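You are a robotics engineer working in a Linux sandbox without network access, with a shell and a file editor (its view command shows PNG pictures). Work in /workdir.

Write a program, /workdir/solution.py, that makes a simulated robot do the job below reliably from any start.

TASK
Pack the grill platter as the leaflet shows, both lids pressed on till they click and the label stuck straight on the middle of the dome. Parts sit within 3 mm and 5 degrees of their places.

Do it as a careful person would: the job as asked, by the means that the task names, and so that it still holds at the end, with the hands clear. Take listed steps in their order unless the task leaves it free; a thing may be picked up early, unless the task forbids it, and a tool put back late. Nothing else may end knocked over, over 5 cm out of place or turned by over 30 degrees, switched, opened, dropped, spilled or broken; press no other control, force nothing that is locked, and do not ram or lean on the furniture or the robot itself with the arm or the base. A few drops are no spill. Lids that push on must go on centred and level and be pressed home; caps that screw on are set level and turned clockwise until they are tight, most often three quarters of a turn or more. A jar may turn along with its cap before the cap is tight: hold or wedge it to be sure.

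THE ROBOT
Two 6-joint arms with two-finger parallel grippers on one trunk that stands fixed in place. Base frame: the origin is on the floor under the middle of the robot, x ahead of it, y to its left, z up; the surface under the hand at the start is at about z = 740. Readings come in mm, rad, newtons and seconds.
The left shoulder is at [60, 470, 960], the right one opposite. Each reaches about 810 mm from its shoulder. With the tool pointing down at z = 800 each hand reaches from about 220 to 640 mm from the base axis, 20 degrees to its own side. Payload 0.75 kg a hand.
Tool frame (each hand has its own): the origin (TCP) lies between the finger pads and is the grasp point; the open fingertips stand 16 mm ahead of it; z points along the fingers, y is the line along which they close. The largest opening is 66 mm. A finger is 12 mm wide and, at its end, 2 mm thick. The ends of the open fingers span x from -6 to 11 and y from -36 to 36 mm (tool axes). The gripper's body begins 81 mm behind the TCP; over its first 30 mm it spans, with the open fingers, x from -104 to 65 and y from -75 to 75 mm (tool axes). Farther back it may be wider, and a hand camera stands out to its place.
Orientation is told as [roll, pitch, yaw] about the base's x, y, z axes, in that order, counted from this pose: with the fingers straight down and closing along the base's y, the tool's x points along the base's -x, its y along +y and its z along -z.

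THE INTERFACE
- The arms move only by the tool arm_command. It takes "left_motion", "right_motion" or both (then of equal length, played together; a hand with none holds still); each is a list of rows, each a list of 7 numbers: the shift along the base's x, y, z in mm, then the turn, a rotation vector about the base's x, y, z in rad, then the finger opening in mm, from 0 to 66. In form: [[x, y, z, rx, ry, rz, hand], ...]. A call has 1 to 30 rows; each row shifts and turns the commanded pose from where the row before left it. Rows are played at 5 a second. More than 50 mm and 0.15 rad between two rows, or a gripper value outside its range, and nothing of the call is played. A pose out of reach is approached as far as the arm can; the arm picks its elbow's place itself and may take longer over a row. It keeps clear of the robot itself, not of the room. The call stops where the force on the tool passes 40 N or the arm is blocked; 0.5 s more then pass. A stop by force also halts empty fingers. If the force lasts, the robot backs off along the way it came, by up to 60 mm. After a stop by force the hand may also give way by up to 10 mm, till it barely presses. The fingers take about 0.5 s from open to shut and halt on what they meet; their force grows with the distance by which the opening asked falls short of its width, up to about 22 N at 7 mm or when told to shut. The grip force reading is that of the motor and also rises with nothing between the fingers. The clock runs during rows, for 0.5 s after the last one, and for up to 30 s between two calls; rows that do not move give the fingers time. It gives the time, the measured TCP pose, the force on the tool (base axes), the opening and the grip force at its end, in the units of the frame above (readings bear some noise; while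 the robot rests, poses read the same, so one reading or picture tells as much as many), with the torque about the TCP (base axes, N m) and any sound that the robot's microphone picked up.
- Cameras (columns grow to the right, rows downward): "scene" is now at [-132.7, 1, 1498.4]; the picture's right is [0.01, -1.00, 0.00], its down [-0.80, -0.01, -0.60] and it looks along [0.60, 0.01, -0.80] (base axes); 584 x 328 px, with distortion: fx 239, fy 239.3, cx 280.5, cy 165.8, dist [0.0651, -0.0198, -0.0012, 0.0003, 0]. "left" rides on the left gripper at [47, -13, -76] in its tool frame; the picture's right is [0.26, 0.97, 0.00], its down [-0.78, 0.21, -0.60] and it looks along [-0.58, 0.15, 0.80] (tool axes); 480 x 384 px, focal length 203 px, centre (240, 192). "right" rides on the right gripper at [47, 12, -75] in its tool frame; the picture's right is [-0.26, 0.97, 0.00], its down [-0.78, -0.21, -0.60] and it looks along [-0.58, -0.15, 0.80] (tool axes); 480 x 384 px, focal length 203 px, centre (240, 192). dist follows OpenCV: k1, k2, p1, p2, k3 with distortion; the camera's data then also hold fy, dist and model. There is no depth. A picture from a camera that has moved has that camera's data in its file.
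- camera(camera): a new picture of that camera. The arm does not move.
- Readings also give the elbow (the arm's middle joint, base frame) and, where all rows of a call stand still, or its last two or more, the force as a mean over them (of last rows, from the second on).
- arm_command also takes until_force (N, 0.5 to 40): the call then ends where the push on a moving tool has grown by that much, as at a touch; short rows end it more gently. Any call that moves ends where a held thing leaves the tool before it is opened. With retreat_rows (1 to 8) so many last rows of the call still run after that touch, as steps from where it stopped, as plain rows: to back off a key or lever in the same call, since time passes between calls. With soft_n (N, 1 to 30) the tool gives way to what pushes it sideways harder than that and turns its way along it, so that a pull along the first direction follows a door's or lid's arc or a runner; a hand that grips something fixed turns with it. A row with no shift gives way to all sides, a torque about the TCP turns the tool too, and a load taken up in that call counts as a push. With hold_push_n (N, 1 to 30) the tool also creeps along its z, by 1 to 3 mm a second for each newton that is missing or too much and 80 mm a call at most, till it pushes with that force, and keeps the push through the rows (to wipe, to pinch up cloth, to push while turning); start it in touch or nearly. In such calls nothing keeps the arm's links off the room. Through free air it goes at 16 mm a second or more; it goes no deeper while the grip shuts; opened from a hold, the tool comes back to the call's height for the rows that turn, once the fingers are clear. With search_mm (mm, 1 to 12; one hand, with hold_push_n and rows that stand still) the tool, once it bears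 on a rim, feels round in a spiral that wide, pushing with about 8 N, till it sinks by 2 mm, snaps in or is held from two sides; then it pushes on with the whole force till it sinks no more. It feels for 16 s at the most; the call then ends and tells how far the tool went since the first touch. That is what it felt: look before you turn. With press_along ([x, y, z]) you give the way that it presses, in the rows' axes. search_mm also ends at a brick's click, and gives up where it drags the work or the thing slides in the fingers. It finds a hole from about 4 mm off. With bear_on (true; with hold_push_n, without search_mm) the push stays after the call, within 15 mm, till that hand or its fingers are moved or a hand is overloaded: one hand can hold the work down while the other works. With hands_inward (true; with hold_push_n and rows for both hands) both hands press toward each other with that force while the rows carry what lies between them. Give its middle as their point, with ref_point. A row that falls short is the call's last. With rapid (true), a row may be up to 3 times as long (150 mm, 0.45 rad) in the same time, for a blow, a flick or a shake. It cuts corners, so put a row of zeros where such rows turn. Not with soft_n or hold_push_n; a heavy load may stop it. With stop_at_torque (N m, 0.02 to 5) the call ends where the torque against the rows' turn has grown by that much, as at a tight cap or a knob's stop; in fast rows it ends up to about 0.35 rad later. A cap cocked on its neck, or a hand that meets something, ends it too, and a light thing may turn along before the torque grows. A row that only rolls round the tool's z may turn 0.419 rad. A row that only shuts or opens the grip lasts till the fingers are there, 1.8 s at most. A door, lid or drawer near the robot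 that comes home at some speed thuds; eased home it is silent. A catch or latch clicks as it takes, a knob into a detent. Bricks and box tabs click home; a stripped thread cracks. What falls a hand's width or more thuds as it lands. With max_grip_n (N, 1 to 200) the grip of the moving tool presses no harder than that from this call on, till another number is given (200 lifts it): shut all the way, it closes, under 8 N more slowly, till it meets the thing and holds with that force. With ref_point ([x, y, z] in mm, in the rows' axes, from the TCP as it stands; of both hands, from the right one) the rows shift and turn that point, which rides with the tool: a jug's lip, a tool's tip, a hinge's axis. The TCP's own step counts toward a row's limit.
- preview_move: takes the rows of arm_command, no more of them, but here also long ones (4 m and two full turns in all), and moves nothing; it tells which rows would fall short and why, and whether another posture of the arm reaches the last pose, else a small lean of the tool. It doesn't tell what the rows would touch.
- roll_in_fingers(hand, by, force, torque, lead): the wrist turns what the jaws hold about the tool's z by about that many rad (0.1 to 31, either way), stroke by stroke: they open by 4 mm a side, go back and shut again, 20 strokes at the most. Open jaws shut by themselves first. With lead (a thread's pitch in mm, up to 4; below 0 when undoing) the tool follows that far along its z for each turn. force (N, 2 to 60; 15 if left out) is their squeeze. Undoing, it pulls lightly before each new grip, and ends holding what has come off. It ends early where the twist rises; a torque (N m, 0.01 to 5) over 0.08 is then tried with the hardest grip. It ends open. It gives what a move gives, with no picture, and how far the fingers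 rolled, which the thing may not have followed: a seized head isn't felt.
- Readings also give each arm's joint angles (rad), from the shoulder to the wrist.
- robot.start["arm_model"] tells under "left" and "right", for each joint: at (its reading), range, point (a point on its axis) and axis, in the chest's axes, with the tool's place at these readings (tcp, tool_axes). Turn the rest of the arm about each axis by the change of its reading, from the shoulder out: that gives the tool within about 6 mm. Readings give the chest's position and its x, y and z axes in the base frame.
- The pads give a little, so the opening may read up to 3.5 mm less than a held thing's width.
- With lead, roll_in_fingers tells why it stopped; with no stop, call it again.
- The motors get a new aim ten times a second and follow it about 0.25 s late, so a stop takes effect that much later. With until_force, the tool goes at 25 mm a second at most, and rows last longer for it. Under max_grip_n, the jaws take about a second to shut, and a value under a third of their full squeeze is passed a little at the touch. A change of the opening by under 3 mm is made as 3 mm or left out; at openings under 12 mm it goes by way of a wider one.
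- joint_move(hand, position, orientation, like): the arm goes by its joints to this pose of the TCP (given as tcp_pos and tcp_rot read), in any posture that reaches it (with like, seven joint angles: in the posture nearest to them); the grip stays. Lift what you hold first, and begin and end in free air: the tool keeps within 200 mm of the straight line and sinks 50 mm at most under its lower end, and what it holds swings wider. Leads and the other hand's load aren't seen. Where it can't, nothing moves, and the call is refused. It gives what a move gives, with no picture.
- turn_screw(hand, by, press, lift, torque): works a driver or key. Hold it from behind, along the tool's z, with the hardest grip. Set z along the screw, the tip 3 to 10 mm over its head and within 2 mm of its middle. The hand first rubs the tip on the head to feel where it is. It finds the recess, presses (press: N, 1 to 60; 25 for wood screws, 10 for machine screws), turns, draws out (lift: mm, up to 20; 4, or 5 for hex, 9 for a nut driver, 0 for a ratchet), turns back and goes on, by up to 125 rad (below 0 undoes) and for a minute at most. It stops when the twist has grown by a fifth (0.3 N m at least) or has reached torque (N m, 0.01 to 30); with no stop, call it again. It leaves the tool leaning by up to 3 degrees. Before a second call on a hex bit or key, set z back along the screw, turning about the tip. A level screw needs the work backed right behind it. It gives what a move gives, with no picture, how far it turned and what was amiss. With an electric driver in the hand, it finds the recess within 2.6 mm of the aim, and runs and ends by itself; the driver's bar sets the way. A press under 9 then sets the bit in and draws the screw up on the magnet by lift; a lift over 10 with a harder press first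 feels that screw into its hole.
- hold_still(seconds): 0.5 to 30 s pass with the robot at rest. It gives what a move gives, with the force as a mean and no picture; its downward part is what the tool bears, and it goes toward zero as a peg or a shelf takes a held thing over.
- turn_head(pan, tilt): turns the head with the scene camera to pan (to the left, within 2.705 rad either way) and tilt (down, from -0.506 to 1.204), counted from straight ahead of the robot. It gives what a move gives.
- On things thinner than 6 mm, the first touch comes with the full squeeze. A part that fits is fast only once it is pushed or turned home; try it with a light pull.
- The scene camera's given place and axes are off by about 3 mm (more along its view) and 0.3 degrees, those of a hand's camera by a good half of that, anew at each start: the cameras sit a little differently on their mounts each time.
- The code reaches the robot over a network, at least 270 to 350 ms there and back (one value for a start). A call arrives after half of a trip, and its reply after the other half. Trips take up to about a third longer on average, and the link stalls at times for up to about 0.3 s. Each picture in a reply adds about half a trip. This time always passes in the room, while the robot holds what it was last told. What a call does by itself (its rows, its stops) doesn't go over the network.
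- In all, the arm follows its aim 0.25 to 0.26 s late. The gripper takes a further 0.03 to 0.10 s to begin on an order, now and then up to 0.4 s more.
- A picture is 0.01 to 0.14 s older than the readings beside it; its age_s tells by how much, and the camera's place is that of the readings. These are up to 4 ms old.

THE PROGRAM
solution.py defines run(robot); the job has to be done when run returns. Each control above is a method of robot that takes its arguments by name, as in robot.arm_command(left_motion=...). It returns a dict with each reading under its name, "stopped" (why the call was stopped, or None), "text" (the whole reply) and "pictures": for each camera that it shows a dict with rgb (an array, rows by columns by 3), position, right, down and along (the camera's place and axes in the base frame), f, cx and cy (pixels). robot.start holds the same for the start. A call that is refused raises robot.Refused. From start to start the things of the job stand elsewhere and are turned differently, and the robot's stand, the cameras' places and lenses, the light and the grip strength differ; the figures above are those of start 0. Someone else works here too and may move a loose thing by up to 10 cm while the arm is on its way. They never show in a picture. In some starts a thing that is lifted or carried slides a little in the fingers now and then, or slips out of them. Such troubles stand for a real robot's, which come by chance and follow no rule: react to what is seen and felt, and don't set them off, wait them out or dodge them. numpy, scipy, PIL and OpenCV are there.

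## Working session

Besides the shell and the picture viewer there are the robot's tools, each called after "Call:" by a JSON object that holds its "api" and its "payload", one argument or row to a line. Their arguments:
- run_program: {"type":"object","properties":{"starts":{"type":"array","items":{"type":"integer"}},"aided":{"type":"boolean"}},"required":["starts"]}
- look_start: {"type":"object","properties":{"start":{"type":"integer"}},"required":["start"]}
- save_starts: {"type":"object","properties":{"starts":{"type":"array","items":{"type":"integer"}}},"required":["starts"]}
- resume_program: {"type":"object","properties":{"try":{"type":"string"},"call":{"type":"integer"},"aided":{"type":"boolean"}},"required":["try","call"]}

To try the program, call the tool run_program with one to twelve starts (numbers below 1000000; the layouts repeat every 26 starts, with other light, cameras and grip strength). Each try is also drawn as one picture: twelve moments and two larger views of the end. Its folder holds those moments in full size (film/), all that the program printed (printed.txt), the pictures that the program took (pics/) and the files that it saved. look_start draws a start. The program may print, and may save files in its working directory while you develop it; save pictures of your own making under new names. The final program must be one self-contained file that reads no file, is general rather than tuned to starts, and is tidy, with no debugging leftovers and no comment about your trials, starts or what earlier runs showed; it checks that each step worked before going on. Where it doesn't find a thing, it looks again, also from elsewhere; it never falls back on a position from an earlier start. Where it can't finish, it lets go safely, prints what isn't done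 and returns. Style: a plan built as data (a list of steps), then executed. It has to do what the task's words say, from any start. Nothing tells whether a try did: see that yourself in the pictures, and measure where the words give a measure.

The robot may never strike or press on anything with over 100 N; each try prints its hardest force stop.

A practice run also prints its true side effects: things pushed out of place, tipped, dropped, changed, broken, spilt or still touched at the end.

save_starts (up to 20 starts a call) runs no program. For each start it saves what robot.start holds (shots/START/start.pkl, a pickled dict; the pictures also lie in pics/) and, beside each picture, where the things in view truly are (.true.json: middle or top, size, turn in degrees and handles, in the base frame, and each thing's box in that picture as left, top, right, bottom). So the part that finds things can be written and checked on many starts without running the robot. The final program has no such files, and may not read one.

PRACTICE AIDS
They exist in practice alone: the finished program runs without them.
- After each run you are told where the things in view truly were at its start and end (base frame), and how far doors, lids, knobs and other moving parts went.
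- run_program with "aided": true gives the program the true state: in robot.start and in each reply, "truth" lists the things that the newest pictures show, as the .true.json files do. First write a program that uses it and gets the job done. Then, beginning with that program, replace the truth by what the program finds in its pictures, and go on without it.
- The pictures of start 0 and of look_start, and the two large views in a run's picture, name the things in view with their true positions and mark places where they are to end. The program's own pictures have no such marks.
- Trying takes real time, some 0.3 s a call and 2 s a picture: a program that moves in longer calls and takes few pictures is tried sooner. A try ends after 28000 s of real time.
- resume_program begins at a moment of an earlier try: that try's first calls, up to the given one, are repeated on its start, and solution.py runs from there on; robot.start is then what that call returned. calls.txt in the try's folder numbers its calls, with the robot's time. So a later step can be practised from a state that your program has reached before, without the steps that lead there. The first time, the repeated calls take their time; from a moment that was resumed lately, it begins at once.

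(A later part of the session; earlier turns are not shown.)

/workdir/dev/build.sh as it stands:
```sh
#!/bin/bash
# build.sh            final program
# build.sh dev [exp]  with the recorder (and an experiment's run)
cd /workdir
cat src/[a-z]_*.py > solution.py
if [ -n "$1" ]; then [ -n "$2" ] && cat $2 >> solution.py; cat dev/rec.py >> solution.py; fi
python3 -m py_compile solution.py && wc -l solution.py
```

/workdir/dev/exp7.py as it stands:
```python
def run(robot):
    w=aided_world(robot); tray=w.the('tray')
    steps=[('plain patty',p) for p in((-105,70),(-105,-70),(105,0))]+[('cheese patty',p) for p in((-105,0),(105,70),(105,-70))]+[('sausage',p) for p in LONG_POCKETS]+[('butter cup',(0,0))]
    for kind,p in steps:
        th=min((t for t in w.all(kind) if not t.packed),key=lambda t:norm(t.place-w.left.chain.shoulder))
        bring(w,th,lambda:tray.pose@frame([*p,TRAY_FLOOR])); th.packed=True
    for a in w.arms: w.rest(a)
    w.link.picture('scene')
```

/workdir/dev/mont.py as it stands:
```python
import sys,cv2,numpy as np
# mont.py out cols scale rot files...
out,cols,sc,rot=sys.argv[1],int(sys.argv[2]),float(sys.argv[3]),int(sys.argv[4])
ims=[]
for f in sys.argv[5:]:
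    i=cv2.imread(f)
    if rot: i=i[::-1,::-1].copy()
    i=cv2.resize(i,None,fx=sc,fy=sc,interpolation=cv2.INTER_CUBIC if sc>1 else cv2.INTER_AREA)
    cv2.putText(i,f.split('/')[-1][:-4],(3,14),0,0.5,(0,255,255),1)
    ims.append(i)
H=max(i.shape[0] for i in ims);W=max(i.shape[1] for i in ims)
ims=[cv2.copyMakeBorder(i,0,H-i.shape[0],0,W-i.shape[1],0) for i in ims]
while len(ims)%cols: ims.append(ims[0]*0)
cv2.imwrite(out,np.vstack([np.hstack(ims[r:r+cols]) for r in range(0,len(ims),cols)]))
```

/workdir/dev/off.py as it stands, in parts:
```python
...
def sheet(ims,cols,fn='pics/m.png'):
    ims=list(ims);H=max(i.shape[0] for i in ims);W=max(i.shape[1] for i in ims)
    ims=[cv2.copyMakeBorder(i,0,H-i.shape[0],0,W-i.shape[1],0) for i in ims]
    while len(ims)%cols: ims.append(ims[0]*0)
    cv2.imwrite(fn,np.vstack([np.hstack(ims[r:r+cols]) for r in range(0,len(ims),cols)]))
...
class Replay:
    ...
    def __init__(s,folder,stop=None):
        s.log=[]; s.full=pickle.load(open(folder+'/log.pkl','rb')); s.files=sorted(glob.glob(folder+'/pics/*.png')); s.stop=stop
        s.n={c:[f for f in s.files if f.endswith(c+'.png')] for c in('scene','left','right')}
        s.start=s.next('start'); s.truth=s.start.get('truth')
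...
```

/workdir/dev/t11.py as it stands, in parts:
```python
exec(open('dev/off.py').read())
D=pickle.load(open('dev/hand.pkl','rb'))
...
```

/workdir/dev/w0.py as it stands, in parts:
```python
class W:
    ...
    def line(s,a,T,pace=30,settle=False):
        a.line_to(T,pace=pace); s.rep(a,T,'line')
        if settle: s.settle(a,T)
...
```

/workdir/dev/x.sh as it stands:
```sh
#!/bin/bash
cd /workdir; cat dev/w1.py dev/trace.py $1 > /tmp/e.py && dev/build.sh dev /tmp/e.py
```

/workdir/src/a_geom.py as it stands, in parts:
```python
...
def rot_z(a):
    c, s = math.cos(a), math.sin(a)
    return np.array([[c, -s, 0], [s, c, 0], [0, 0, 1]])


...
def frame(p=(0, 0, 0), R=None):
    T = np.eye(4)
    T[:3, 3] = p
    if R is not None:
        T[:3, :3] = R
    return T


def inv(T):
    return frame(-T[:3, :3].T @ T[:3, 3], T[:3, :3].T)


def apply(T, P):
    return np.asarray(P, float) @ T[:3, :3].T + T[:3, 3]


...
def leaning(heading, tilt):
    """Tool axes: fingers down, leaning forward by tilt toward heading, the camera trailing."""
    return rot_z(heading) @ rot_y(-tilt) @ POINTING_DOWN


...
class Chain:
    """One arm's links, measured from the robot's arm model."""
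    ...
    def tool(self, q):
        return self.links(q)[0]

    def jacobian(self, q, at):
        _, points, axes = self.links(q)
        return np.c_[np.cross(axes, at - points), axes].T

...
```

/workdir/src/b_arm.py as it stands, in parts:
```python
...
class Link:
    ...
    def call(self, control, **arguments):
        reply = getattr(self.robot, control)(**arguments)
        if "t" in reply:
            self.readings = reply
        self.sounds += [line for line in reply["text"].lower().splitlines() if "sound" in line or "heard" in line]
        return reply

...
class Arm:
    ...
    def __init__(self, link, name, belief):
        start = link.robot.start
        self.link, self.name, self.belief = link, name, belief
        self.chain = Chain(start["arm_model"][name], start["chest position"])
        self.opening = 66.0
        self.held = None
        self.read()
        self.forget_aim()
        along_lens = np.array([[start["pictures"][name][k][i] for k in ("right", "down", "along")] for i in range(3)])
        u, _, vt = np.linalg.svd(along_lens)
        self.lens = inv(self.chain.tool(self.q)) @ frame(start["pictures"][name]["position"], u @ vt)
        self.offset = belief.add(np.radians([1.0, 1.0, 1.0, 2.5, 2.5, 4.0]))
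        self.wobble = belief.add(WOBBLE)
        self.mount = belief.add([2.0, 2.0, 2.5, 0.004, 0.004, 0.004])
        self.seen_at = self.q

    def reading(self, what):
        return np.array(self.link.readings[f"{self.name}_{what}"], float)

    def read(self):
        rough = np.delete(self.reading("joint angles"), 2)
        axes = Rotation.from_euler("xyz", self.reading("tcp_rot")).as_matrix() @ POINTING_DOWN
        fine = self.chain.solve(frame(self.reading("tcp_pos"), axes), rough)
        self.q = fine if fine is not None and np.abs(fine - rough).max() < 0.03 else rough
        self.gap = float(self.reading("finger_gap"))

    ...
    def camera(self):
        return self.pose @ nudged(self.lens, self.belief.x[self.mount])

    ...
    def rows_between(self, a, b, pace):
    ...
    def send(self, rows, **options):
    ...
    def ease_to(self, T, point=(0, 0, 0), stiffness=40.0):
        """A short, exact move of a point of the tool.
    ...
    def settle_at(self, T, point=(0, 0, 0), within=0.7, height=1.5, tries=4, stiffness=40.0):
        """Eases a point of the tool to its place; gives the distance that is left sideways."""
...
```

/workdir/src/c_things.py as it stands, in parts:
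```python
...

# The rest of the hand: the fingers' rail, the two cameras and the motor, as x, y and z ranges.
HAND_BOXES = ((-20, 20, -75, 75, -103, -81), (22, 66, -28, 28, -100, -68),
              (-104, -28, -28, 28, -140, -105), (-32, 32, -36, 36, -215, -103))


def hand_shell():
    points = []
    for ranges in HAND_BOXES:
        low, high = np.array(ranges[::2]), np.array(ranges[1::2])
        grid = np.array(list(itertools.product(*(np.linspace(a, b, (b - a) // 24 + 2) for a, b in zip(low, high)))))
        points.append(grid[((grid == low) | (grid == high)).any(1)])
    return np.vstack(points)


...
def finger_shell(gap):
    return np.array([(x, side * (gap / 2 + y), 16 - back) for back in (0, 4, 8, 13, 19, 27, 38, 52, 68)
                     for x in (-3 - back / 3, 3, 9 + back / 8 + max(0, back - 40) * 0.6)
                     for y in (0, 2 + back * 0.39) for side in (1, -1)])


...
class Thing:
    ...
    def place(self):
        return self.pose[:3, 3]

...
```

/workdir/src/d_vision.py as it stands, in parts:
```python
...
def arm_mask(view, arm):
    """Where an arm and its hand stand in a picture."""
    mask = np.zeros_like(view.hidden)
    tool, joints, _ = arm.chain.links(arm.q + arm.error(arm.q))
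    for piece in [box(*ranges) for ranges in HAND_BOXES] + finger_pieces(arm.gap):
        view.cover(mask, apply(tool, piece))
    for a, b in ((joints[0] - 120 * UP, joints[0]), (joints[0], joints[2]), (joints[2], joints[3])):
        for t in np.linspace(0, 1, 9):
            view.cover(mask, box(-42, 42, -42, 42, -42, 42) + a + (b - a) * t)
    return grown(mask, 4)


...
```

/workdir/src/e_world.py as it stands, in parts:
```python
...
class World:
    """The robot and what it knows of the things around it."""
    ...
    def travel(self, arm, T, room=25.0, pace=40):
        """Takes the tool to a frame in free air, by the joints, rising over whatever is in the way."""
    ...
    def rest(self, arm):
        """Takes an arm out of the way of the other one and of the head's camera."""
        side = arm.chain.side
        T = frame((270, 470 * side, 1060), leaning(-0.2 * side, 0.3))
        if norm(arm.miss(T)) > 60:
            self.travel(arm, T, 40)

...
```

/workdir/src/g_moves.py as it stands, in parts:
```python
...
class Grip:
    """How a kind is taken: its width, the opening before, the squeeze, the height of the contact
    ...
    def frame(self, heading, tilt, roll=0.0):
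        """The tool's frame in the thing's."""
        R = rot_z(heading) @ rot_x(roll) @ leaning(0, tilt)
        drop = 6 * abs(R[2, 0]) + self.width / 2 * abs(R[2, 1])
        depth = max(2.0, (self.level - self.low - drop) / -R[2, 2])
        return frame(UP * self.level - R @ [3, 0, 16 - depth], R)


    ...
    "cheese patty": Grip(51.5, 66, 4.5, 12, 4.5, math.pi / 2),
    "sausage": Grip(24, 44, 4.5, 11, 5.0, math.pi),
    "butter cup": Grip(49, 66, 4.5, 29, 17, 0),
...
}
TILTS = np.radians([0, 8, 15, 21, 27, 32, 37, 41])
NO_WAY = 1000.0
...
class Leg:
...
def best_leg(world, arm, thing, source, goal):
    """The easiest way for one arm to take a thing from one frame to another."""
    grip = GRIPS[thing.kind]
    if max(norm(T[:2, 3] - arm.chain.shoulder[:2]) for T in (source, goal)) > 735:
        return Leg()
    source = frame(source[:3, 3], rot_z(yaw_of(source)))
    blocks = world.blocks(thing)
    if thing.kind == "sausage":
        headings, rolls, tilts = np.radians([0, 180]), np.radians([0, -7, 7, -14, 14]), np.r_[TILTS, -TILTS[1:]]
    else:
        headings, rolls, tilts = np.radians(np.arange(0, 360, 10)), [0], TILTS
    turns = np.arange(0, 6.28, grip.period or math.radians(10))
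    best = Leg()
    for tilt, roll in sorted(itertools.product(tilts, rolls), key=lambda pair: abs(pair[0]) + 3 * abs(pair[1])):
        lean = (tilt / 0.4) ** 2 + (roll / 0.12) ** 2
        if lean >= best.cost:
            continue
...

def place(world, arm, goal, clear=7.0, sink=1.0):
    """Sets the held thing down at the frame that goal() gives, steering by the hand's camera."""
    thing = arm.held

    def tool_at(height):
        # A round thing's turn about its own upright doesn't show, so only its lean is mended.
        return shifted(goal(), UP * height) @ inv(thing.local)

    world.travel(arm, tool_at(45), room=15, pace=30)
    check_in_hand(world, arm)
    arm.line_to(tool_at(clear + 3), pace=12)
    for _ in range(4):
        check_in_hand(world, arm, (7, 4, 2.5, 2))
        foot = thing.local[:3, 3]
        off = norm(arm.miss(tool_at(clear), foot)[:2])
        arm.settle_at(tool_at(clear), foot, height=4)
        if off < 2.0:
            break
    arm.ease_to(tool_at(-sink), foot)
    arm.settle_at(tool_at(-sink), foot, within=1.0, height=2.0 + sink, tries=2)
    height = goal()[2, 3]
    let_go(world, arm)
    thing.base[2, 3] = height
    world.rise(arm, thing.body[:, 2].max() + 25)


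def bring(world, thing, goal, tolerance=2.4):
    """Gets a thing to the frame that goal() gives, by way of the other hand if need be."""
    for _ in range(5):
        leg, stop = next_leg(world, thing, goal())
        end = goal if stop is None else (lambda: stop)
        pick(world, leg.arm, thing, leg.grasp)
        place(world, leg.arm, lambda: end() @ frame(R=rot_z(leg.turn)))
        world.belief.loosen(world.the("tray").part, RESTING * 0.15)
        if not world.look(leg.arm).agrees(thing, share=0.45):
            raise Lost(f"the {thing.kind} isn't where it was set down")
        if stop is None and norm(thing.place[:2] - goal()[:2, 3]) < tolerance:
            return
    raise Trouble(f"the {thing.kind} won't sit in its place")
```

View /workdir/pics/m.png

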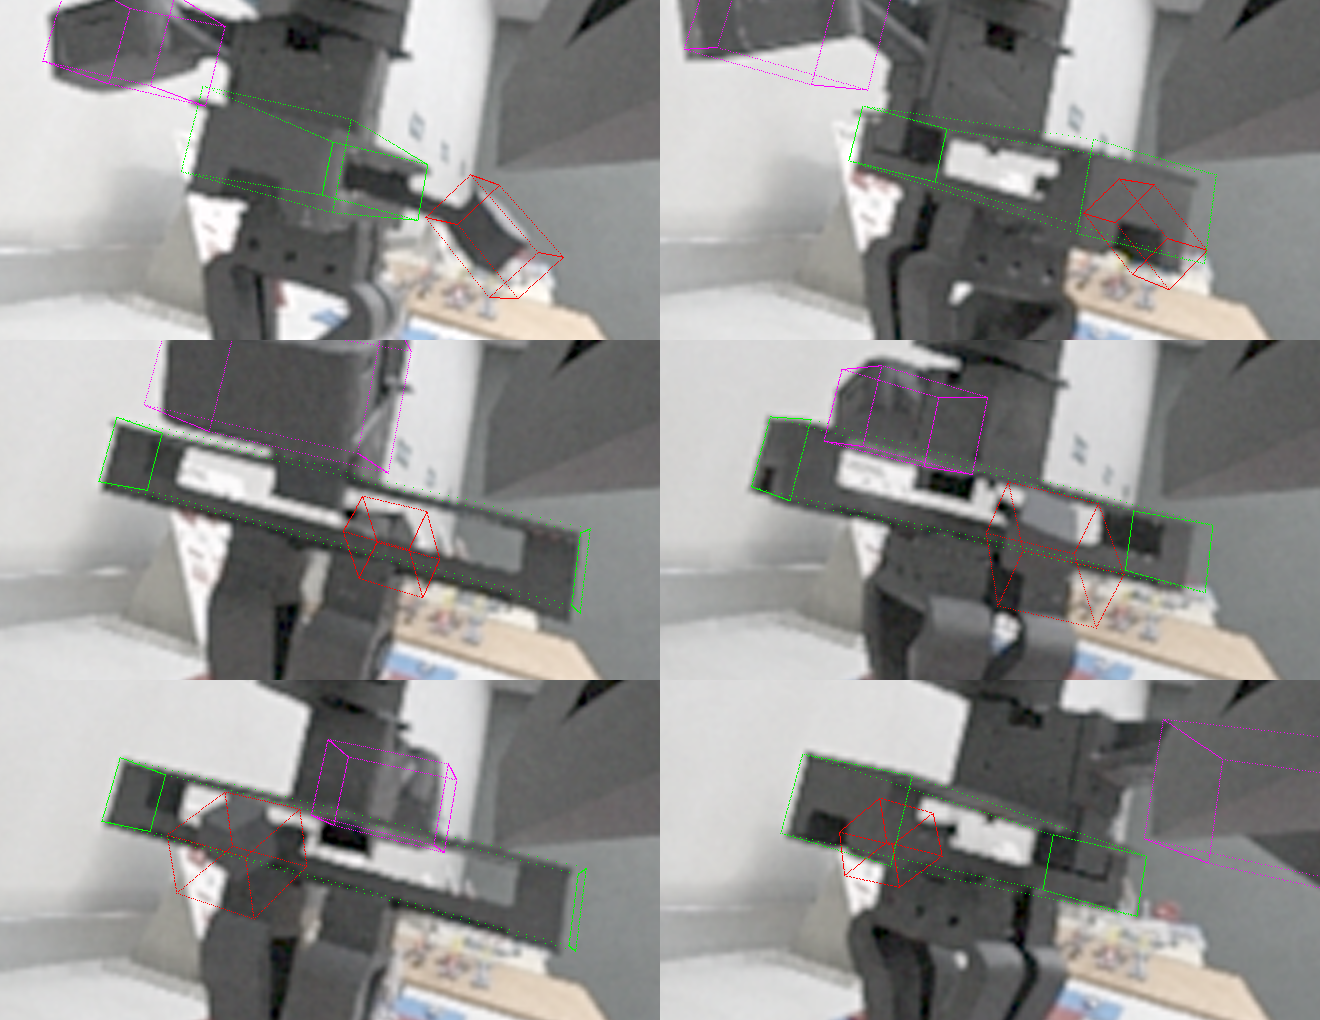

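```bash
cd /workdir && python3 - <<'E'
p='src/c_things.py'; s=open(p).read()
s=s.replace('''# The rest of the hand: the fingers' rail, the two cameras and the motor, as x, y and z ranges.
HAND_BOXES = ((-20, 20, -75, 75, -103, -81), (22, 66, -28, 28, -100, -68),
              (-104, -28, -28, 28, -140, -105), (-32, 32, -36, 36, -215, -103))
''','''# The rest of the hand: the fingers' rail, a rear housing and the motor as x, y and z ranges, and the camera.
HAND_BOXES = ((-20, 20, -75, 75, -103, -81), (-104, -28, -28, 28, -140, -103), (-32, 32, -36, 36, -215, -103))
HAND_CAMERA = np.array([(x, y, z) for x, z in ((55, -70), (65, -84), (50, -98), (38, -82)) for y in (-25, -8, 8, 25)])
''').replace("    points = []\n    for ranges in HAND_BOXES:","    points = [HAND_CAMERA]\n    for ranges in HAND_BOXES:")
open(p,'w').write(s)
p='src/d_vision.py'; s=open(p).read()
s=s.replace("for ranges in HAND_BOXES] + finger_pieces","for ranges in HAND_BOXES] + [HAND_CAMERA] + finger_pieces")
open(p,'w').write(s)
p='src/g_moves.py'; s=open(p).read()
s=s.replace("depth = max(2.0, (self.level","depth = max(1.0 if roll else 2.0, (self.level")
s=s.replace("Grip(24, 44, 4.5","Grip(24, 39, 4.5").replace("32, 37, 41])","32, 37, 41, 44, 47])").replace("[0, -7, 7, -14, 14]","[0, -7, 7, -14, 14, -20, 20]")
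s=s.replace("def place(world, arm, goal, clear=7.0, sink=1.0):","def place(world, arm, goal, rim):")
s=s.replace('''    """Sets the held thing down at the frame that goal() gives, steering by the hand's camera."""''','''    """Sets the held thing down at the frame that goal() gives, within a rim so high, steering by sight."""''')
s=s.replace('''        # A round thing's turn about its own upright doesn't show, so only its lean is mended.
''','')
s=s.replace("    world.travel(arm, tool_at(45), room=15","    clear = rim + 4\n    world.travel(arm, tool_at(45), room=15")
s=s.replace('''    arm.ease_to(tool_at(-sink), foot)
    arm.settle_at(tool_at(-sink), foot, within=1.0, height=2.0 + sink, tries=2)
''','''    tips = apply(inv(thing.local), finger_shell(arm.gap))[:, 2].min()
    down = tool_at(max(0, rim - tips) - 1)
    arm.ease_to(down, foot)
    arm.settle_at(down, foot, within=1.0, height=3.0, tries=2)
''')
s=s.replace("def bring(world, thing, goal, tolerance=2.4):","def bring(world, thing, goal, rim, tolerance=2.4):").replace("rot_z(leg.turn)))\n        world.belief","rot_z(leg.turn)), rim)\n        world.belief")
open(p,'w').write(s)
E
sed -i "s/TRAY_FLOOR\])); th.packed/TRAY_FLOOR]),7.4 if kind=='sausage' else 5); th.packed/" dev/exp7.py
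python3 dev/t13.py 0 1 2 3 4 5 6 7 8 9 10 11 12 > /tmp/a.txt & python3 dev/t13.py 13 14 15 16 17 18 19 20 21 22 23 24 25 > /tmp/b.txt; wait; cat /tmp/a.txt /tmp/b.txt | awk '{print $1,$9,$13,$14}' | paste - -; grep -c FAIL /tmp/a.txt /tmp/b.txt; dev/x.sh dev/exp7.py
```

```text
0 sa:l11/4 bu:l37/3 cu:FAIL	1 sa:l11/4 bu:l32/3 cu:r41/8>8>l0/2
2 sa:l7/4 bu:l44/6 cu:l41/10	3 sa:l22/8 bu:l37/5 cu:FAIL
4 sa:l22/6 bu:r8/0>8>l8/0 cu:r44/8	5 sa:l28/5 bu:l37/3 cu:r37/7>8>l0/2
6 sa:l7/3 bu:l32/2 cu:FAIL	7 sa:l7/3 bu:l44/6 cu:l44/12
8 sa:l7/4 bu:l32/3 cu:FAIL	9 sa:l11/4 bu:l37/4 cu:FAIL
10 sa:l7/4 bu:l32/3 cu:FAIL	11 sa:l37/21 bu:r37/4 cu:r37/6
12 sa:l11/4 bu:l27/2 cu:FAIL	13 sa:l25/10 bu:r21/1>8>l15/0 cu:r41/9>0>l15/2
14 sa:l33/19 bu:r41/5 cu:r41/7	15 sa:l17/6 bu:l37/4 cu:r41/7>8>l0/2
16 sa:l28/5 bu:l32/3 cu:r37/8>8>l0/2	17 sa:l7/3 bu:l27/2 cu:l37/6
18 sa:l17/5 bu:l37/5 cu:r41/8>8>l0/2	19 sa:l11/4 bu:l32/3 cu:r37/7>8>l0/2
20 sa:l7/3 bu:l37/4 cu:r37/7>8>l8/2	21 sa:l33/8 bu:r0/0>8>l15/0 cu:r47/10
22 sa:l7/4 bu:l37/4 cu:FAIL	23 sa:l28/5 bu:l32/2 cu:FAIL
24 sa:l7/4 bu:l27/2 cu:l47/9	25 sa:l11/4 bu:l32/2 cu:l44/13
/tmp/a.txt:7
/tmp/b.txt:2
1247 solution.py
```

Call:
{"api": "run_program", "payload": {
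  "starts": [1],
  "aided": true
}}

```text
start 1: the program ran to its end; ended at 91 s after 37 calls; force stops 0; side effects: platter tray is still touched; platter patty0 is still touched; picture: runs/017_start1/film.png
truly, at the start (base frame, mm): platter tray middle [514.0, 201.0, 753.0], turned -90.0 degrees; plain patty middle [313.0, -83.0, 757.0], turned -92.0 degrees; cheese-topped patty middle [403.0, -87.0, 758.0], turned -92.0 degrees; plain patty middle [310.0, -168.0, 757.0], turned -92.0 degrees; cheese-topped patty middle [400.0, -172.0, 758.0], turned -92.0 degrees; plain patty middle [306.0, -253.0, 757.0], turned -92.0 degrees; cheese-topped patty middle [396.0, -257.0, 758.0], turned -92.0 degrees; beef sausage middle [267.0, 219.0, 759.0], turned -86.0 degrees; beef sausage middle [277.0, 80.0, 759.0], turned -86.0 degrees; beef sausage middle [317.0, 223.0, 759.0], turned -86.0 degrees; beef sausage middle [327.0, 83.0, 759.0], turned -86.0 degrees; butter cup middle [516.0, -17.0, 756.0], turned -109.0 degrees; platter label middle [666.0, -174.0, 815.0], turned -103.0 degrees; cup lid middle [604.0, -26.0, 745.0], turned -72.0 degrees; clear dome lid middle [469.0, 549.0, 771.0], turned 7.0 degrees; sausage board middle [297.0, 151.0, 744.0], turned -86.0 degrees
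truly, at the end (base frame, mm): platter tray middle [508.0, 205.0, 781.0], turned -91.0 degrees; plain patty middle [579.0, 307.0, 789.0], turned -93.0 degrees; cheese-topped patty middle [403.0, -87.0, 758.0], turned -92.0 degrees; plain patty middle [310.0, -168.0, 757.0], turned -92.0 degrees; cheese-topped patty middle [400.0, -172.0, 758.0], turned -92.0 degrees; plain patty middle [306.0, -253.0, 757.0], turned -92.0 degrees; cheese-topped patty middle [396.0, -257.0, 758.0], turned -92.0 degrees; beef sausage middle [267.0, 219.0, 759.0], turned -86.0 degrees; beef sausage middle [277.0, 80.0, 759.0], turned -86.0 degrees; beef sausage middle [317.0, 223.0, 759.0], turned -86.0 degrees; beef sausage middle [327.0, 83.0, 759.0], turned -86.0 degrees; butter cup middle [516.0, -17.0, 756.0], turned -109.0 degrees; platter label middle [666.0, -174.0, 815.0], turned -103.0 degrees; cup lid middle [604.0, -26.0, 745.0], turned -72.0 degrees; clear dome lid middle [469.0, 549.0, 771.0], turned 7.0 degrees; leaflet middle [781.0, 270.0, 873.0], turned -88.0 degrees
  6 look l [ -1.0  -5.0   1.4] [ -0.1  -1.8  -2.9] tr907/944
  8 look l [ -0.5  -0.3  -0.5] [  0.1  -0.0  -0.0] tr570/632
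  11 look r [ -1.6   1.1   0.7] [  1.1   0.8  -1.2] tr54/63
  13 look r [  0.4  -2.0  -1.4] [  0.1  -0.1  -0.0] tr394/491
14 PICK left plain patty [313.5 -83.6 748.0] tilt 15 stretch 0.920
  17 look l [  1.2  -0.6   0.0] [ -0.4   0.2  -0.1] 
  19 look l [ -0.6   0.2   0.4] [  0.1   0.0  -0.1] 
    20 ease [ -0.1  -1.1 -27.7] -> [  0.6  -3.2   3.8] 0.8deg
    21 ease [  0.6  -3.2   3.8] -> [  0.8   0.5  -1.7] 0.5deg
    22 ease [  0.8   0.5  -1.7] -> [ -1.9   2.5  -1.7] 0.4deg
    23 ease [ -1.9   2.5  -1.7] -> [  0.4  -0.8  -0.0] 0.8deg
  26 look l [  0.3  -0.3   0.2] [ -0.1  -0.0   0.0] pl58/80
   held gap 48.4 [ -4.1   0.4   1.0] [  0.2  -2.6   0.3] truth [ -1.3   1.7] z778 yaw -93 tilt 1
  28 look l [ -2.3   4.8  -2.8] [  0.0   0.4  -0.5] tr154/166 pl59/80
  30 look l [ -0.3  -0.2  -0.6] [ -0.1  -0.1  -0.2] tr141/178 pl63/82
    31 ease [ -0.5  -0.6  -4.9] -> [  0.2   0.4  -0.5] 0.4deg
    32 ease [  0.2   0.4  -8.9] -> [ -2.6   0.9  -2.1] 0.7deg
    33 ease [ -2.6   0.9   0.0] -> [  1.9  -0.0   2.0] 1.0deg
    34 ease [  1.9  -0.0   0.0] -> [ -0.4   0.5   0.4] 0.6deg
  37 look l [  0.0   0.9  -0.6] [  0.1   0.0   0.2] tr33/214 pl20/88
Traceback (most recent call last):
  File "solution.py", line 1245, in run
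    try: _run(r)
         ~~~~^^^
  File "solution.py", line 1220, in run
    bring(w,th,lambda:tray.pose@frame([*p,TRAY_FLOOR]),7.4 if kind=='sausage' else 5); th.packed=True
    ~~~~~^^^^^^^^^^^^^^^^^^^^^^^^^^^^^^^^^^^^^^^^^^^^^^^^^^^^^^^^^^^^^^^^^^^^^^^^^^^^
  File "solution.py", line 1212, in bring1
    bring0(w,th,goal,*A,**K); print(n(w),'DONE',th.kind,'off',th.place-goal()[:3,3],err(w,th))
    ~~~~~~^^^^^^^^^^^^^^^^^^
  File "solution.py", line 1155, in bring
    raise Lost(f"the {thing.kind} isn't where it was set down")
<run_path>.Lost: the plain patty isn't where it was set down
```

```bash
cd /workdir && ls runs/017_start1/pics | tr '\n' ' '; python3 dev/mont.py pics/m.png 3 0.9 1 runs/017_start1/pics/0{17,19,26,28,30,37}_left.png; python3 - <<'E'
import pickle,numpy as np
log=pickle.load(open('/workdir/runs/017_start1/log.pkl','rb'))
for i,(n,kw,r) in enumerate(log):
    if i>=18 and 't' in r: print(i,n,len(kw.get('left_motion',[])),kw.get('left_motion',[[0]*7])[-1][-1],r['left_tcp_pos'],r['left_finger_gap'],r['left_gripper_force'],r['left_contact_force'],r['left_joint angles'],r['stopped'])
E
```

```text
000_left.json 000_left.png 000_right.json 000_right.png 000_scene.json 000_scene.png 006_scene.json 006_scene.png 009_left.json 009_left.png 011_left.json 011_left.png 016_right.json 016_right.png 018_right.json 018_right.png 024_left.json 024_left.png 026_left.json 026_left.png 035_left.json 035_left.png 038_left.json 038_left.png 040_left.json 040_left.png 049_left.json 049_left.png 18 arm_command 5 66.0 [318.3, -76.2, 794.9] 65.9 0.2 [-0.3, -1.3, 2.2] [1.131, 0.93, 0.0, 0.988, -0.009, 0.991, 0.099] None
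20 arm_command 4 66.0 [317.6, -74.1, 763.4] 65.9 0.1 [-1.8, 4.6, 3.0] [1.131, 0.983, 0.0, 0.997, -0.009, 0.941, 0.108] None
21 arm_command 4 66.0 [317.5, -77.7, 768.9] 65.9 0.0 [-3.5, 8.5, 1.2] [1.131, 0.983, 0.0, 0.976, 0.0, 0.956, 0.099] None
22 arm_command 4 66.0 [320.1, -79.5, 768.8] 65.9 0.1 [0.1, 0.2, 1.3] [1.131, 0.984, 0.0, 0.974, -0.01, 0.944, 0.101] None
23 arm_command 4 66.0 [317.9, -76.5, 767.2] 65.9 0.1 [-2.0, 5.3, 0.4] [1.131, 0.986, 0.0, 0.974, -0.005, 0.962, 0.108] None
24 arm_command 3 0.0 [316.3, -75.6, 765.6] 48.4 3.8 [-3.1, 4.8, 2.4] [1.133, 0.99, 0.0, 0.972, -0.005, 0.969, 0.11] None
25 arm_command 6 0.0 [314.7, -73.3, 795.6] 48.4 3.9 [-1.4, 0.4, -3.9] [1.133, 0.941, 0.0, 0.96, -0.003, 1.045, 0.108] None
27 arm_command 21 0.0 [579.5, 316.2, 808.0] 48.4 3.9 [8.6, -2.6, -2.9] [0.229, 0.747, 0.0, 1.297, 0.195, 0.974, -0.855] None
29 arm_command 6 0.0 [583.1, 310.2, 778.9] 48.4 3.9 [-6.3, 1.2, 2.1] [0.241, 0.815, 0.0, 1.269, 0.188, 0.935, -0.848] None
31 arm_command 4 0.0 [582.5, 309.0, 774.4] 48.4 3.9 [-7.8, 2.2, -0.1] [0.253, 0.836, 0.0, 1.239, 0.15, 0.965, -0.801] None
32 arm_command 4 0.0 [585.1, 308.5, 767.5] 48.4 3.8 [-2.0, 0.5, 2.0] [0.255, 0.852, 0.0, 1.234, 0.15, 0.944, -0.806] None
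33 arm_command 4 0.0 [581.0, 309.3, 765.6] 48.4 3.8 [-3.9, 1.5, 1.5] [0.255, 0.859, 0.0, 1.229, 0.147, 0.969, -0.799] None
34 arm_command 4 0.0 [583.1, 308.8, 765.1] 48.4 4.0 [-4.5, 1.0, 1.4] [0.257, 0.859, 0.0, 1.229, 0.145, 0.958, -0.799] None
35 arm_command 2 56.4 [583.5, 308.6, 765.1] 50.3 0.2 [-3.1, 0.9, 4.1] [0.257, 0.86, 0.0, 1.227, 0.145, 0.956, -0.798] None
36 arm_command 6 56.4 [579.8, 309.6, 802.5] 51.1 0.0 [-1.3, -0.2, -4.4] [0.257, 0.791, 0.0, 1.223, 0.134, 1.045, -0.784] None[ WARN:0@0.008] global loadsave.cpp:275 findDecoder imread_('runs/017_start1/pics/017_left.png'): can't open/read file: check file path/integrity
Traceback (most recent call last):
  File "/workdir/dev/mont.py", line 7, in <module>
    if rot: i=i[::-1,::-1].copy()
              ~^^^^^^^^^^^
TypeError: 'NoneType' object is not subscriptable
```

View /workdir/pics/m.png

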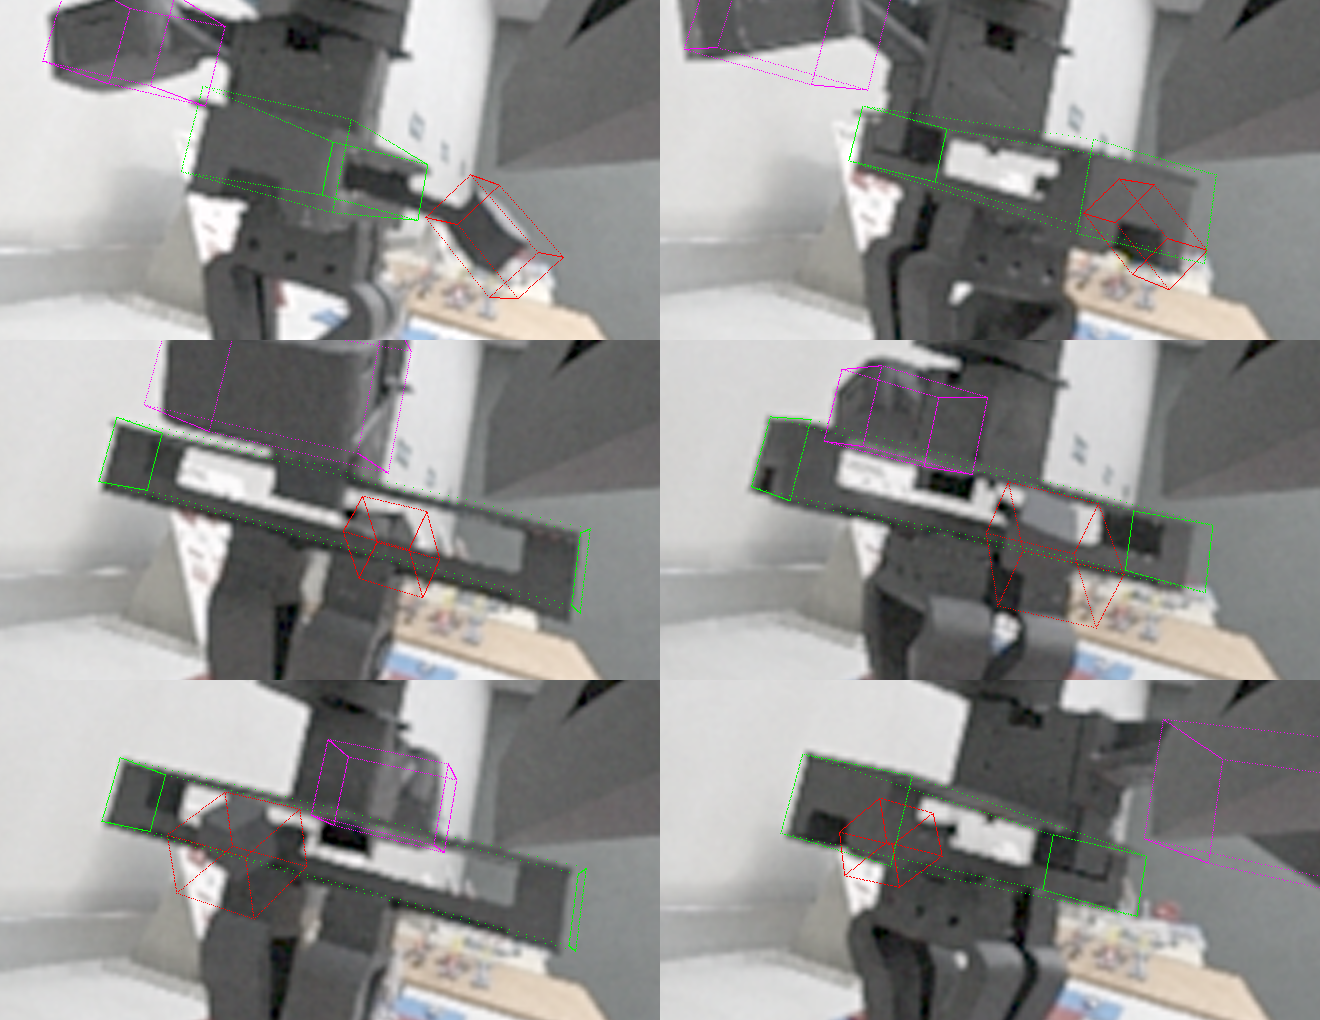

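```bash
cd /workdir
cat > dev/pic.py <<'E'
import sys,pickle,glob,cv2,numpy as np
# pic.py run cols scale idx... (log indices; idx:x,y,w,h crops in upright picture)
run=sys.argv[1]; run=run if '/' in run else sorted(glob.glob('runs/%s*'%run))[0]
log=pickle.load(open(run+'/log.pkl','rb')); files=sorted(glob.glob(run+'/pics/*.png')); n={c:[f for f in files if f.endswith(c+'.png')] for c in('scene','left','right')}; m={}
for i,(name,kw,rep) in enumerate(log):
    for c in rep.get('pictures',{}): m[i]=n[c].pop(0)
cols,sc=int(sys.argv[2]),float(sys.argv[3]); ims=[]; crop=None; want=[]
for a in sys.argv[4:]:
    if a[0]=='c': crop=list(map(int,a[1:].split(','))) if a[1:] else None; continue
    if '-' in a: lo,hi=a.split('-')[:2]; cam=(a.split('-')+[''])[2]; want+=[(i,crop) for i in m if int(lo)<=i<=int(hi) and cam in m[i]]
    else: want.append((int(a),crop))
for k,crop in want:
    f=m[k]; i=cv2.imread(f)
    if 'scene' not in f: i=i[::-1,::-1]
    if crop: x,y,w,h=crop; i=i[y:y+h,x:x+w]
    i=cv2.resize((255*(i/255.)**.8).astype(np.uint8),None,fx=sc,fy=sc,interpolation=cv2.INTER_CUBIC if sc>=1 else cv2.INTER_AREA); cv2.putText(i,'%d %s'%(k,f.split('_')[-1][:-4]),(3,14),0,.5,(0,255,255)); ims.append(i)
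H=max(i.shape[0] for i in ims);W=max(i.shape[1] for i in ims)
ims=[cv2.copyMakeBorder(i,0,H-i.shape[0],0,W-i.shape[1],0) for i in ims]
while len(ims)%cols: ims.append(ims[0]*0)
cv2.imwrite('pics/m.png',np.vstack([np.hstack(ims[r:r+cols]) for r in range(0,len(ims),cols)]))
E
cat > dev/exp8.py <<'E'
def run(robot):
    w=World(robot); rng=np.random.default_rng(1); out=[]
    for a,T in ((w.left,frame([560,250,850],leaning(-0.8,0.3))),(w.right,frame([330,-100,850],leaning(0.9,0.6)))):
        w.travel(a,T); base=a.aim.copy(); aim=base.copy()
        def rec(tag):
            a.read(); out.append((a.name,tag,w.link.readings['t'],aim.copy(),a.q.copy(),a.reading('contact_force'),a.reading('moment'),a.reading('mean force') if a.name+'_mean force' in w.link.readings else None))
        rec('start')
        for k in range(24):
            new=aim+rng.choice([-1,1],6)*rng.choice([.002,.005,.01,.02,.04],6)-0.25*(aim-base)
            a.send(a.rows_between(aim,new,45)); aim=new; rec('step')
            for s in ((0.5,1,3) if k%3==0 else (0.5,)): w.link.call('hold_still',seconds=s); rec('hold')
        a.aim=aim; w.rest(a)
    pickle.dump(out,open('steps.pkl','wb'))
E
dev/x.sh dev/exp8.py
```

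```text
1252 solution.py
```

Call:
{"api": "run_program", "payload": {
  "starts": [1,5]
}}

```text
start 1: the program ran to its end; ended at 234 s after 132 calls; force stops 0; side effects: none; picture: runs/018_start1/film.png
truly, at the start (base frame, mm): platter tray middle [514.0, 201.0, 753.0], turned -90.0 degrees; plain patty middle [313.0, -83.0, 757.0], turned -92.0 degrees; cheese-topped patty middle [403.0, -87.0, 758.0], turned -92.0 degrees; plain patty middle [310.0, -168.0, 757.0], turned -92.0 degrees; cheese-topped patty middle [400.0, -172.0, 758.0], turned -92.0 degrees; plain patty middle [306.0, -253.0, 757.0], turned -92.0 degrees; cheese-topped patty middle [396.0, -257.0, 758.0], turned -92.0 degrees; beef sausage middle [267.0, 219.0, 759.0], turned -86.0 degrees; beef sausage middle [277.0, 80.0, 759.0], turned -86.0 degrees; beef sausage middle [317.0, 223.0, 759.0], turned -86.0 degrees; beef sausage middle [327.0, 83.0, 759.0], turned -86.0 degrees; butter cup middle [516.0, -17.0, 756.0], turned -109.0 degrees; platter label middle [666.0, -174.0, 815.0], turned -103.0 degrees; cup lid middle [604.0, -26.0, 745.0], turned -72.0 degrees; clear dome lid middle [469.0, 549.0, 771.0], turned 7.0 degrees; sausage board middle [297.0, 151.0, 744.0], turned -86.0 degrees
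truly, at the end (base frame, mm): platter tray middle [514.0, 201.0, 753.0], turned -90.0 degrees; plain patty middle [313.0, -83.0, 757.0], turned -92.0 degrees; cheese-topped patty middle [403.0, -87.0, 758.0], turned -92.0 degrees; plain patty middle [310.0, -168.0, 757.0], turned -92.0 degrees; cheese-topped patty middle [400.0, -172.0, 758.0], turned -92.0 degrees; plain patty middle [306.0, -253.0, 757.0], turned -92.0 degrees; cheese-topped patty middle [396.0, -257.0, 758.0], turned -92.0 degrees; beef sausage middle [267.0, 219.0, 759.0], turned -86.0 degrees; beef sausage middle [277.0, 80.0, 759.0], turned -86.0 degrees; beef sausage middle [317.0, 223.0, 759.0], turned -86.0 degrees; beef sausage middle [327.0, 83.0, 759.0], turned -86.0 degrees; butter cup middle [516.0, -17.0, 756.0], turned -109.0 degrees; platter label middle [666.0, -174.0, 815.0], turned -103.0 degrees; cup lid middle [604.0, -26.0, 745.0], turned -72.0 degrees; clear dome lid middle [469.0, 549.0, 771.0], turned 7.0 degrees; patty board middle [355.0, -170.0, 744.0], turned -92.0 degrees

start 5: the program ran to its end; ended at 239 s after 132 calls; force stops 0; side effects: none; picture: runs/018_start5/film.png
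truly, at the start (base frame, mm): platter tray middle [521.0, 183.0, 753.0], turned -88.0 degrees; plain patty middle [288.0, -64.0, 757.0], turned -85.0 degrees; cheese-topped patty middle [378.0, -57.0, 758.0], turned -85.0 degrees; plain patty middle [295.0, -149.0, 757.0], turned -85.0 degrees; cheese-topped patty middle [385.0, -142.0, 758.0], turned -85.0 degrees; plain patty middle [302.0, -234.0, 757.0], turned -85.0 degrees; cheese-topped patty middle [392.0, -226.0, 758.0], turned -85.0 degrees; beef sausage middle [279.0, 278.0, 759.0], turned -91.0 degrees; beef sausage middle [277.0, 138.0, 759.0], turned -91.0 degrees; beef sausage middle [329.0, 277.0, 759.0], turned -91.0 degrees; beef sausage middle [327.0, 137.0, 759.0], turned -91.0 degrees; butter cup middle [505.0, -42.0, 756.0], turned -99.0 degrees; platter label middle [667.0, -144.0, 815.0], turned -86.0 degrees; cup lid middle [600.0, -32.0, 745.0], turned -105.0 degrees; clear dome lid middle [439.0, 558.0, 771.0], turned -2.0 degrees; sausage board middle [303.0, 207.0, 744.0], turned -91.0 degrees
truly, at the end (base frame, mm): platter tray middle [521.0, 183.0, 753.0], turned -88.0 degrees; plain patty middle [288.0, -64.0, 757.0], turned -85.0 degrees; cheese-topped patty middle [378.0, -57.0, 758.0], turned -85.0 degrees; plain patty middle [295.0, -149.0, 757.0], turned -85.0 degrees; cheese-topped patty middle [385.0, -142.0, 758.0], turned -85.0 degrees; plain patty middle [302.0, -234.0, 757.0], turned -85.0 degrees; cheese-topped patty middle [392.0, -226.0, 758.0], turned -85.0 degrees; beef sausage middle [279.0, 278.0, 759.0], turned -91.0 degrees; beef sausage middle [277.0, 138.0, 759.0], turned -91.0 degrees; beef sausage middle [329.0, 277.0, 759.0], turned -91.0 degrees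; beef sausage middle [327.0, 137.0, 759.0], turned -91.0 degrees; butter cup middle [505.0, -42.0, 756.0], turned -99.0 degrees; platter label middle [667.0, -144.0, 815.0], turned -86.0 degrees; cup lid middle [600.0, -32.0, 745.0], turned -105.0 degrees; clear dome lid middle [439.0, 558.0, 771.0], turned -2.0 degrees; sausage board middle [303.0, 207.0, 744.0], turned -91.0 degrees
```

```bash
cd /workdir && cat > dev/t14.py <<'E'
exec(open('dev/off.py').read())
st=pickle.load(open('shots/1/start.pkl','rb')); ch={n:Chain(st['arm_model'][n],st['chest position']) for n in('left','right')}
cells=[]
for run in('018_start1','018_start5'):
  D=pickle.load(open(f'runs/{run}/steps.pkl','rb'))
  for name in('left','right'):
    d=[x for x in D if x[0]==name]; t=np.array([x[2] for x in d]); A=np.array([x[3] for x in d]); Q=np.array([x[4] for x in d])
    tau=np.array([ch[name].jacobian(x[4],ch[name].tool(x[4])[:3,3]).T@np.r_[x[5]/1000,x[6]] for x in d])
    print(run,name)
    for j in range(6):
        e=A[:,j]-Q[:,j]; k,c=np.polyfit(e,tau[:,j],1); print('  j',j,'K %.1f zero at %.1f mrad, resid %.3f Nm; lead range %.1f..%.1f'%(-k,-c/k*1000,np.std(tau[:,j]-k*e-c),e.min()*1000,e.max()*1000))
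    if run=='018_start1' or name=='left':
      for j in range(6):
        im=np.full((150,660,3),255,np.uint8); y=lambda v:int(75-(v-A[:,j].mean())*1100); X=lambda i:int(8+i*9.8)
        for i in range(len(d)):
            cv2.line(im,(X(i)-4,y(A[i,j])),(X(i)+4,y(A[i,j])),(0,0,255),1); cv2.circle(im,(X(i),y(Q[i,j]+np.median(A[:,j]-Q[:,j]))),2,(255,0,0) if d[i][1]=='hold' else (0,140,0),-1)
        cv2.putText(im,f'{name} j{j}',(3,12),0,.4,(0,0,0)); cells.append(im)
sheet([cells[c*6+j] for j in range(6) for c in range(2)],2)
E
python3 dev/t14.py
```

```text
018_start1 left
  j 0 K 15.2 zero at 1.0 mrad, resid 0.272 Nm; lead range -5.8..7.2
  j 1 K 18.3 zero at -20.4 mrad, resid 0.685 Nm; lead range -52.6..-5.0
  j 2 K 147.7 zero at -7.6 mrad, resid 0.737 Nm; lead range -23.7..7.3
  j 3 K -1.5 zero at 7.8 mrad, resid 0.090 Nm; lead range -4.0..10.9
  j 4 K 39.2 zero at -0.0 mrad, resid 0.828 Nm; lead range -12.4..11.7
  j 5 K 1.3 zero at 0.9 mrad, resid 0.028 Nm; lead range -6.1..11.7
018_start1 right
  j 0 K 2.6 zero at -52.5 mrad, resid 0.285 Nm; lead range -8.6..3.0
  j 1 K 47.2 zero at -10.0 mrad, resid 0.392 Nm; lead range -39.1..8.5
  j 2 K 110.3 zero at -5.0 mrad, resid 0.461 Nm; lead range -19.5..5.4
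  j 3 K -0.2 zero at 28.2 mrad, resid 0.033 Nm; lead range 1.4..118.0
  j 4 K 14.4 zero at -0.3 mrad, resid 0.328 Nm; lead range -14.0..10.6
  j 5 K 0.4 zero at -34.4 mrad, resid 0.036 Nm; lead range -125.1..-1.3
018_start5 left
  j 0 K 12.6 zero at -3.5 mrad, resid 0.277 Nm; lead range -6.0..3.3
  j 1 K 29.8 zero at -19.1 mrad, resid 0.615 Nm; lead range -47.0..-0.6
  j 2 K 71.7 zero at -7.8 mrad, resid 0.962 Nm; lead range -29.0..6.4
  j 3 K 3.6 zero at 1.3 mrad, resid 0.088 Nm; lead range -5.9..9.2
  j 4 K 50.3 zero at 0.9 mrad, resid 0.686 Nm; lead range -12.9..12.8
  j 5 K 0.8 zero at 1.8 mrad, resid 0.032 Nm; lead range -10.9..9.2
018_start5 right
  j 0 K 19.0 zero at -6.4 mrad, resid 0.312 Nm; lead range -8.5..5.9
  j 1 K 50.4 zero at -20.1 mrad, resid 0.403 Nm; lead range -46.0..-5.8
  j 2 K 130.6 zero at -2.4 mrad, resid 0.480 Nm; lead range -13.8..7.1
  j 3 K -0.1 zero at 105.5 mrad, resid 0.039 Nm; lead range -7.5..106.9
  j 4 K -0.1 zero at -898.3 mrad, resid 0.387 Nm; lead range -21.4..3.5
  j 5 K 0.1 zero at -55.1 mrad, resid 0.038 Nm; lead range -107.4..8.7
```

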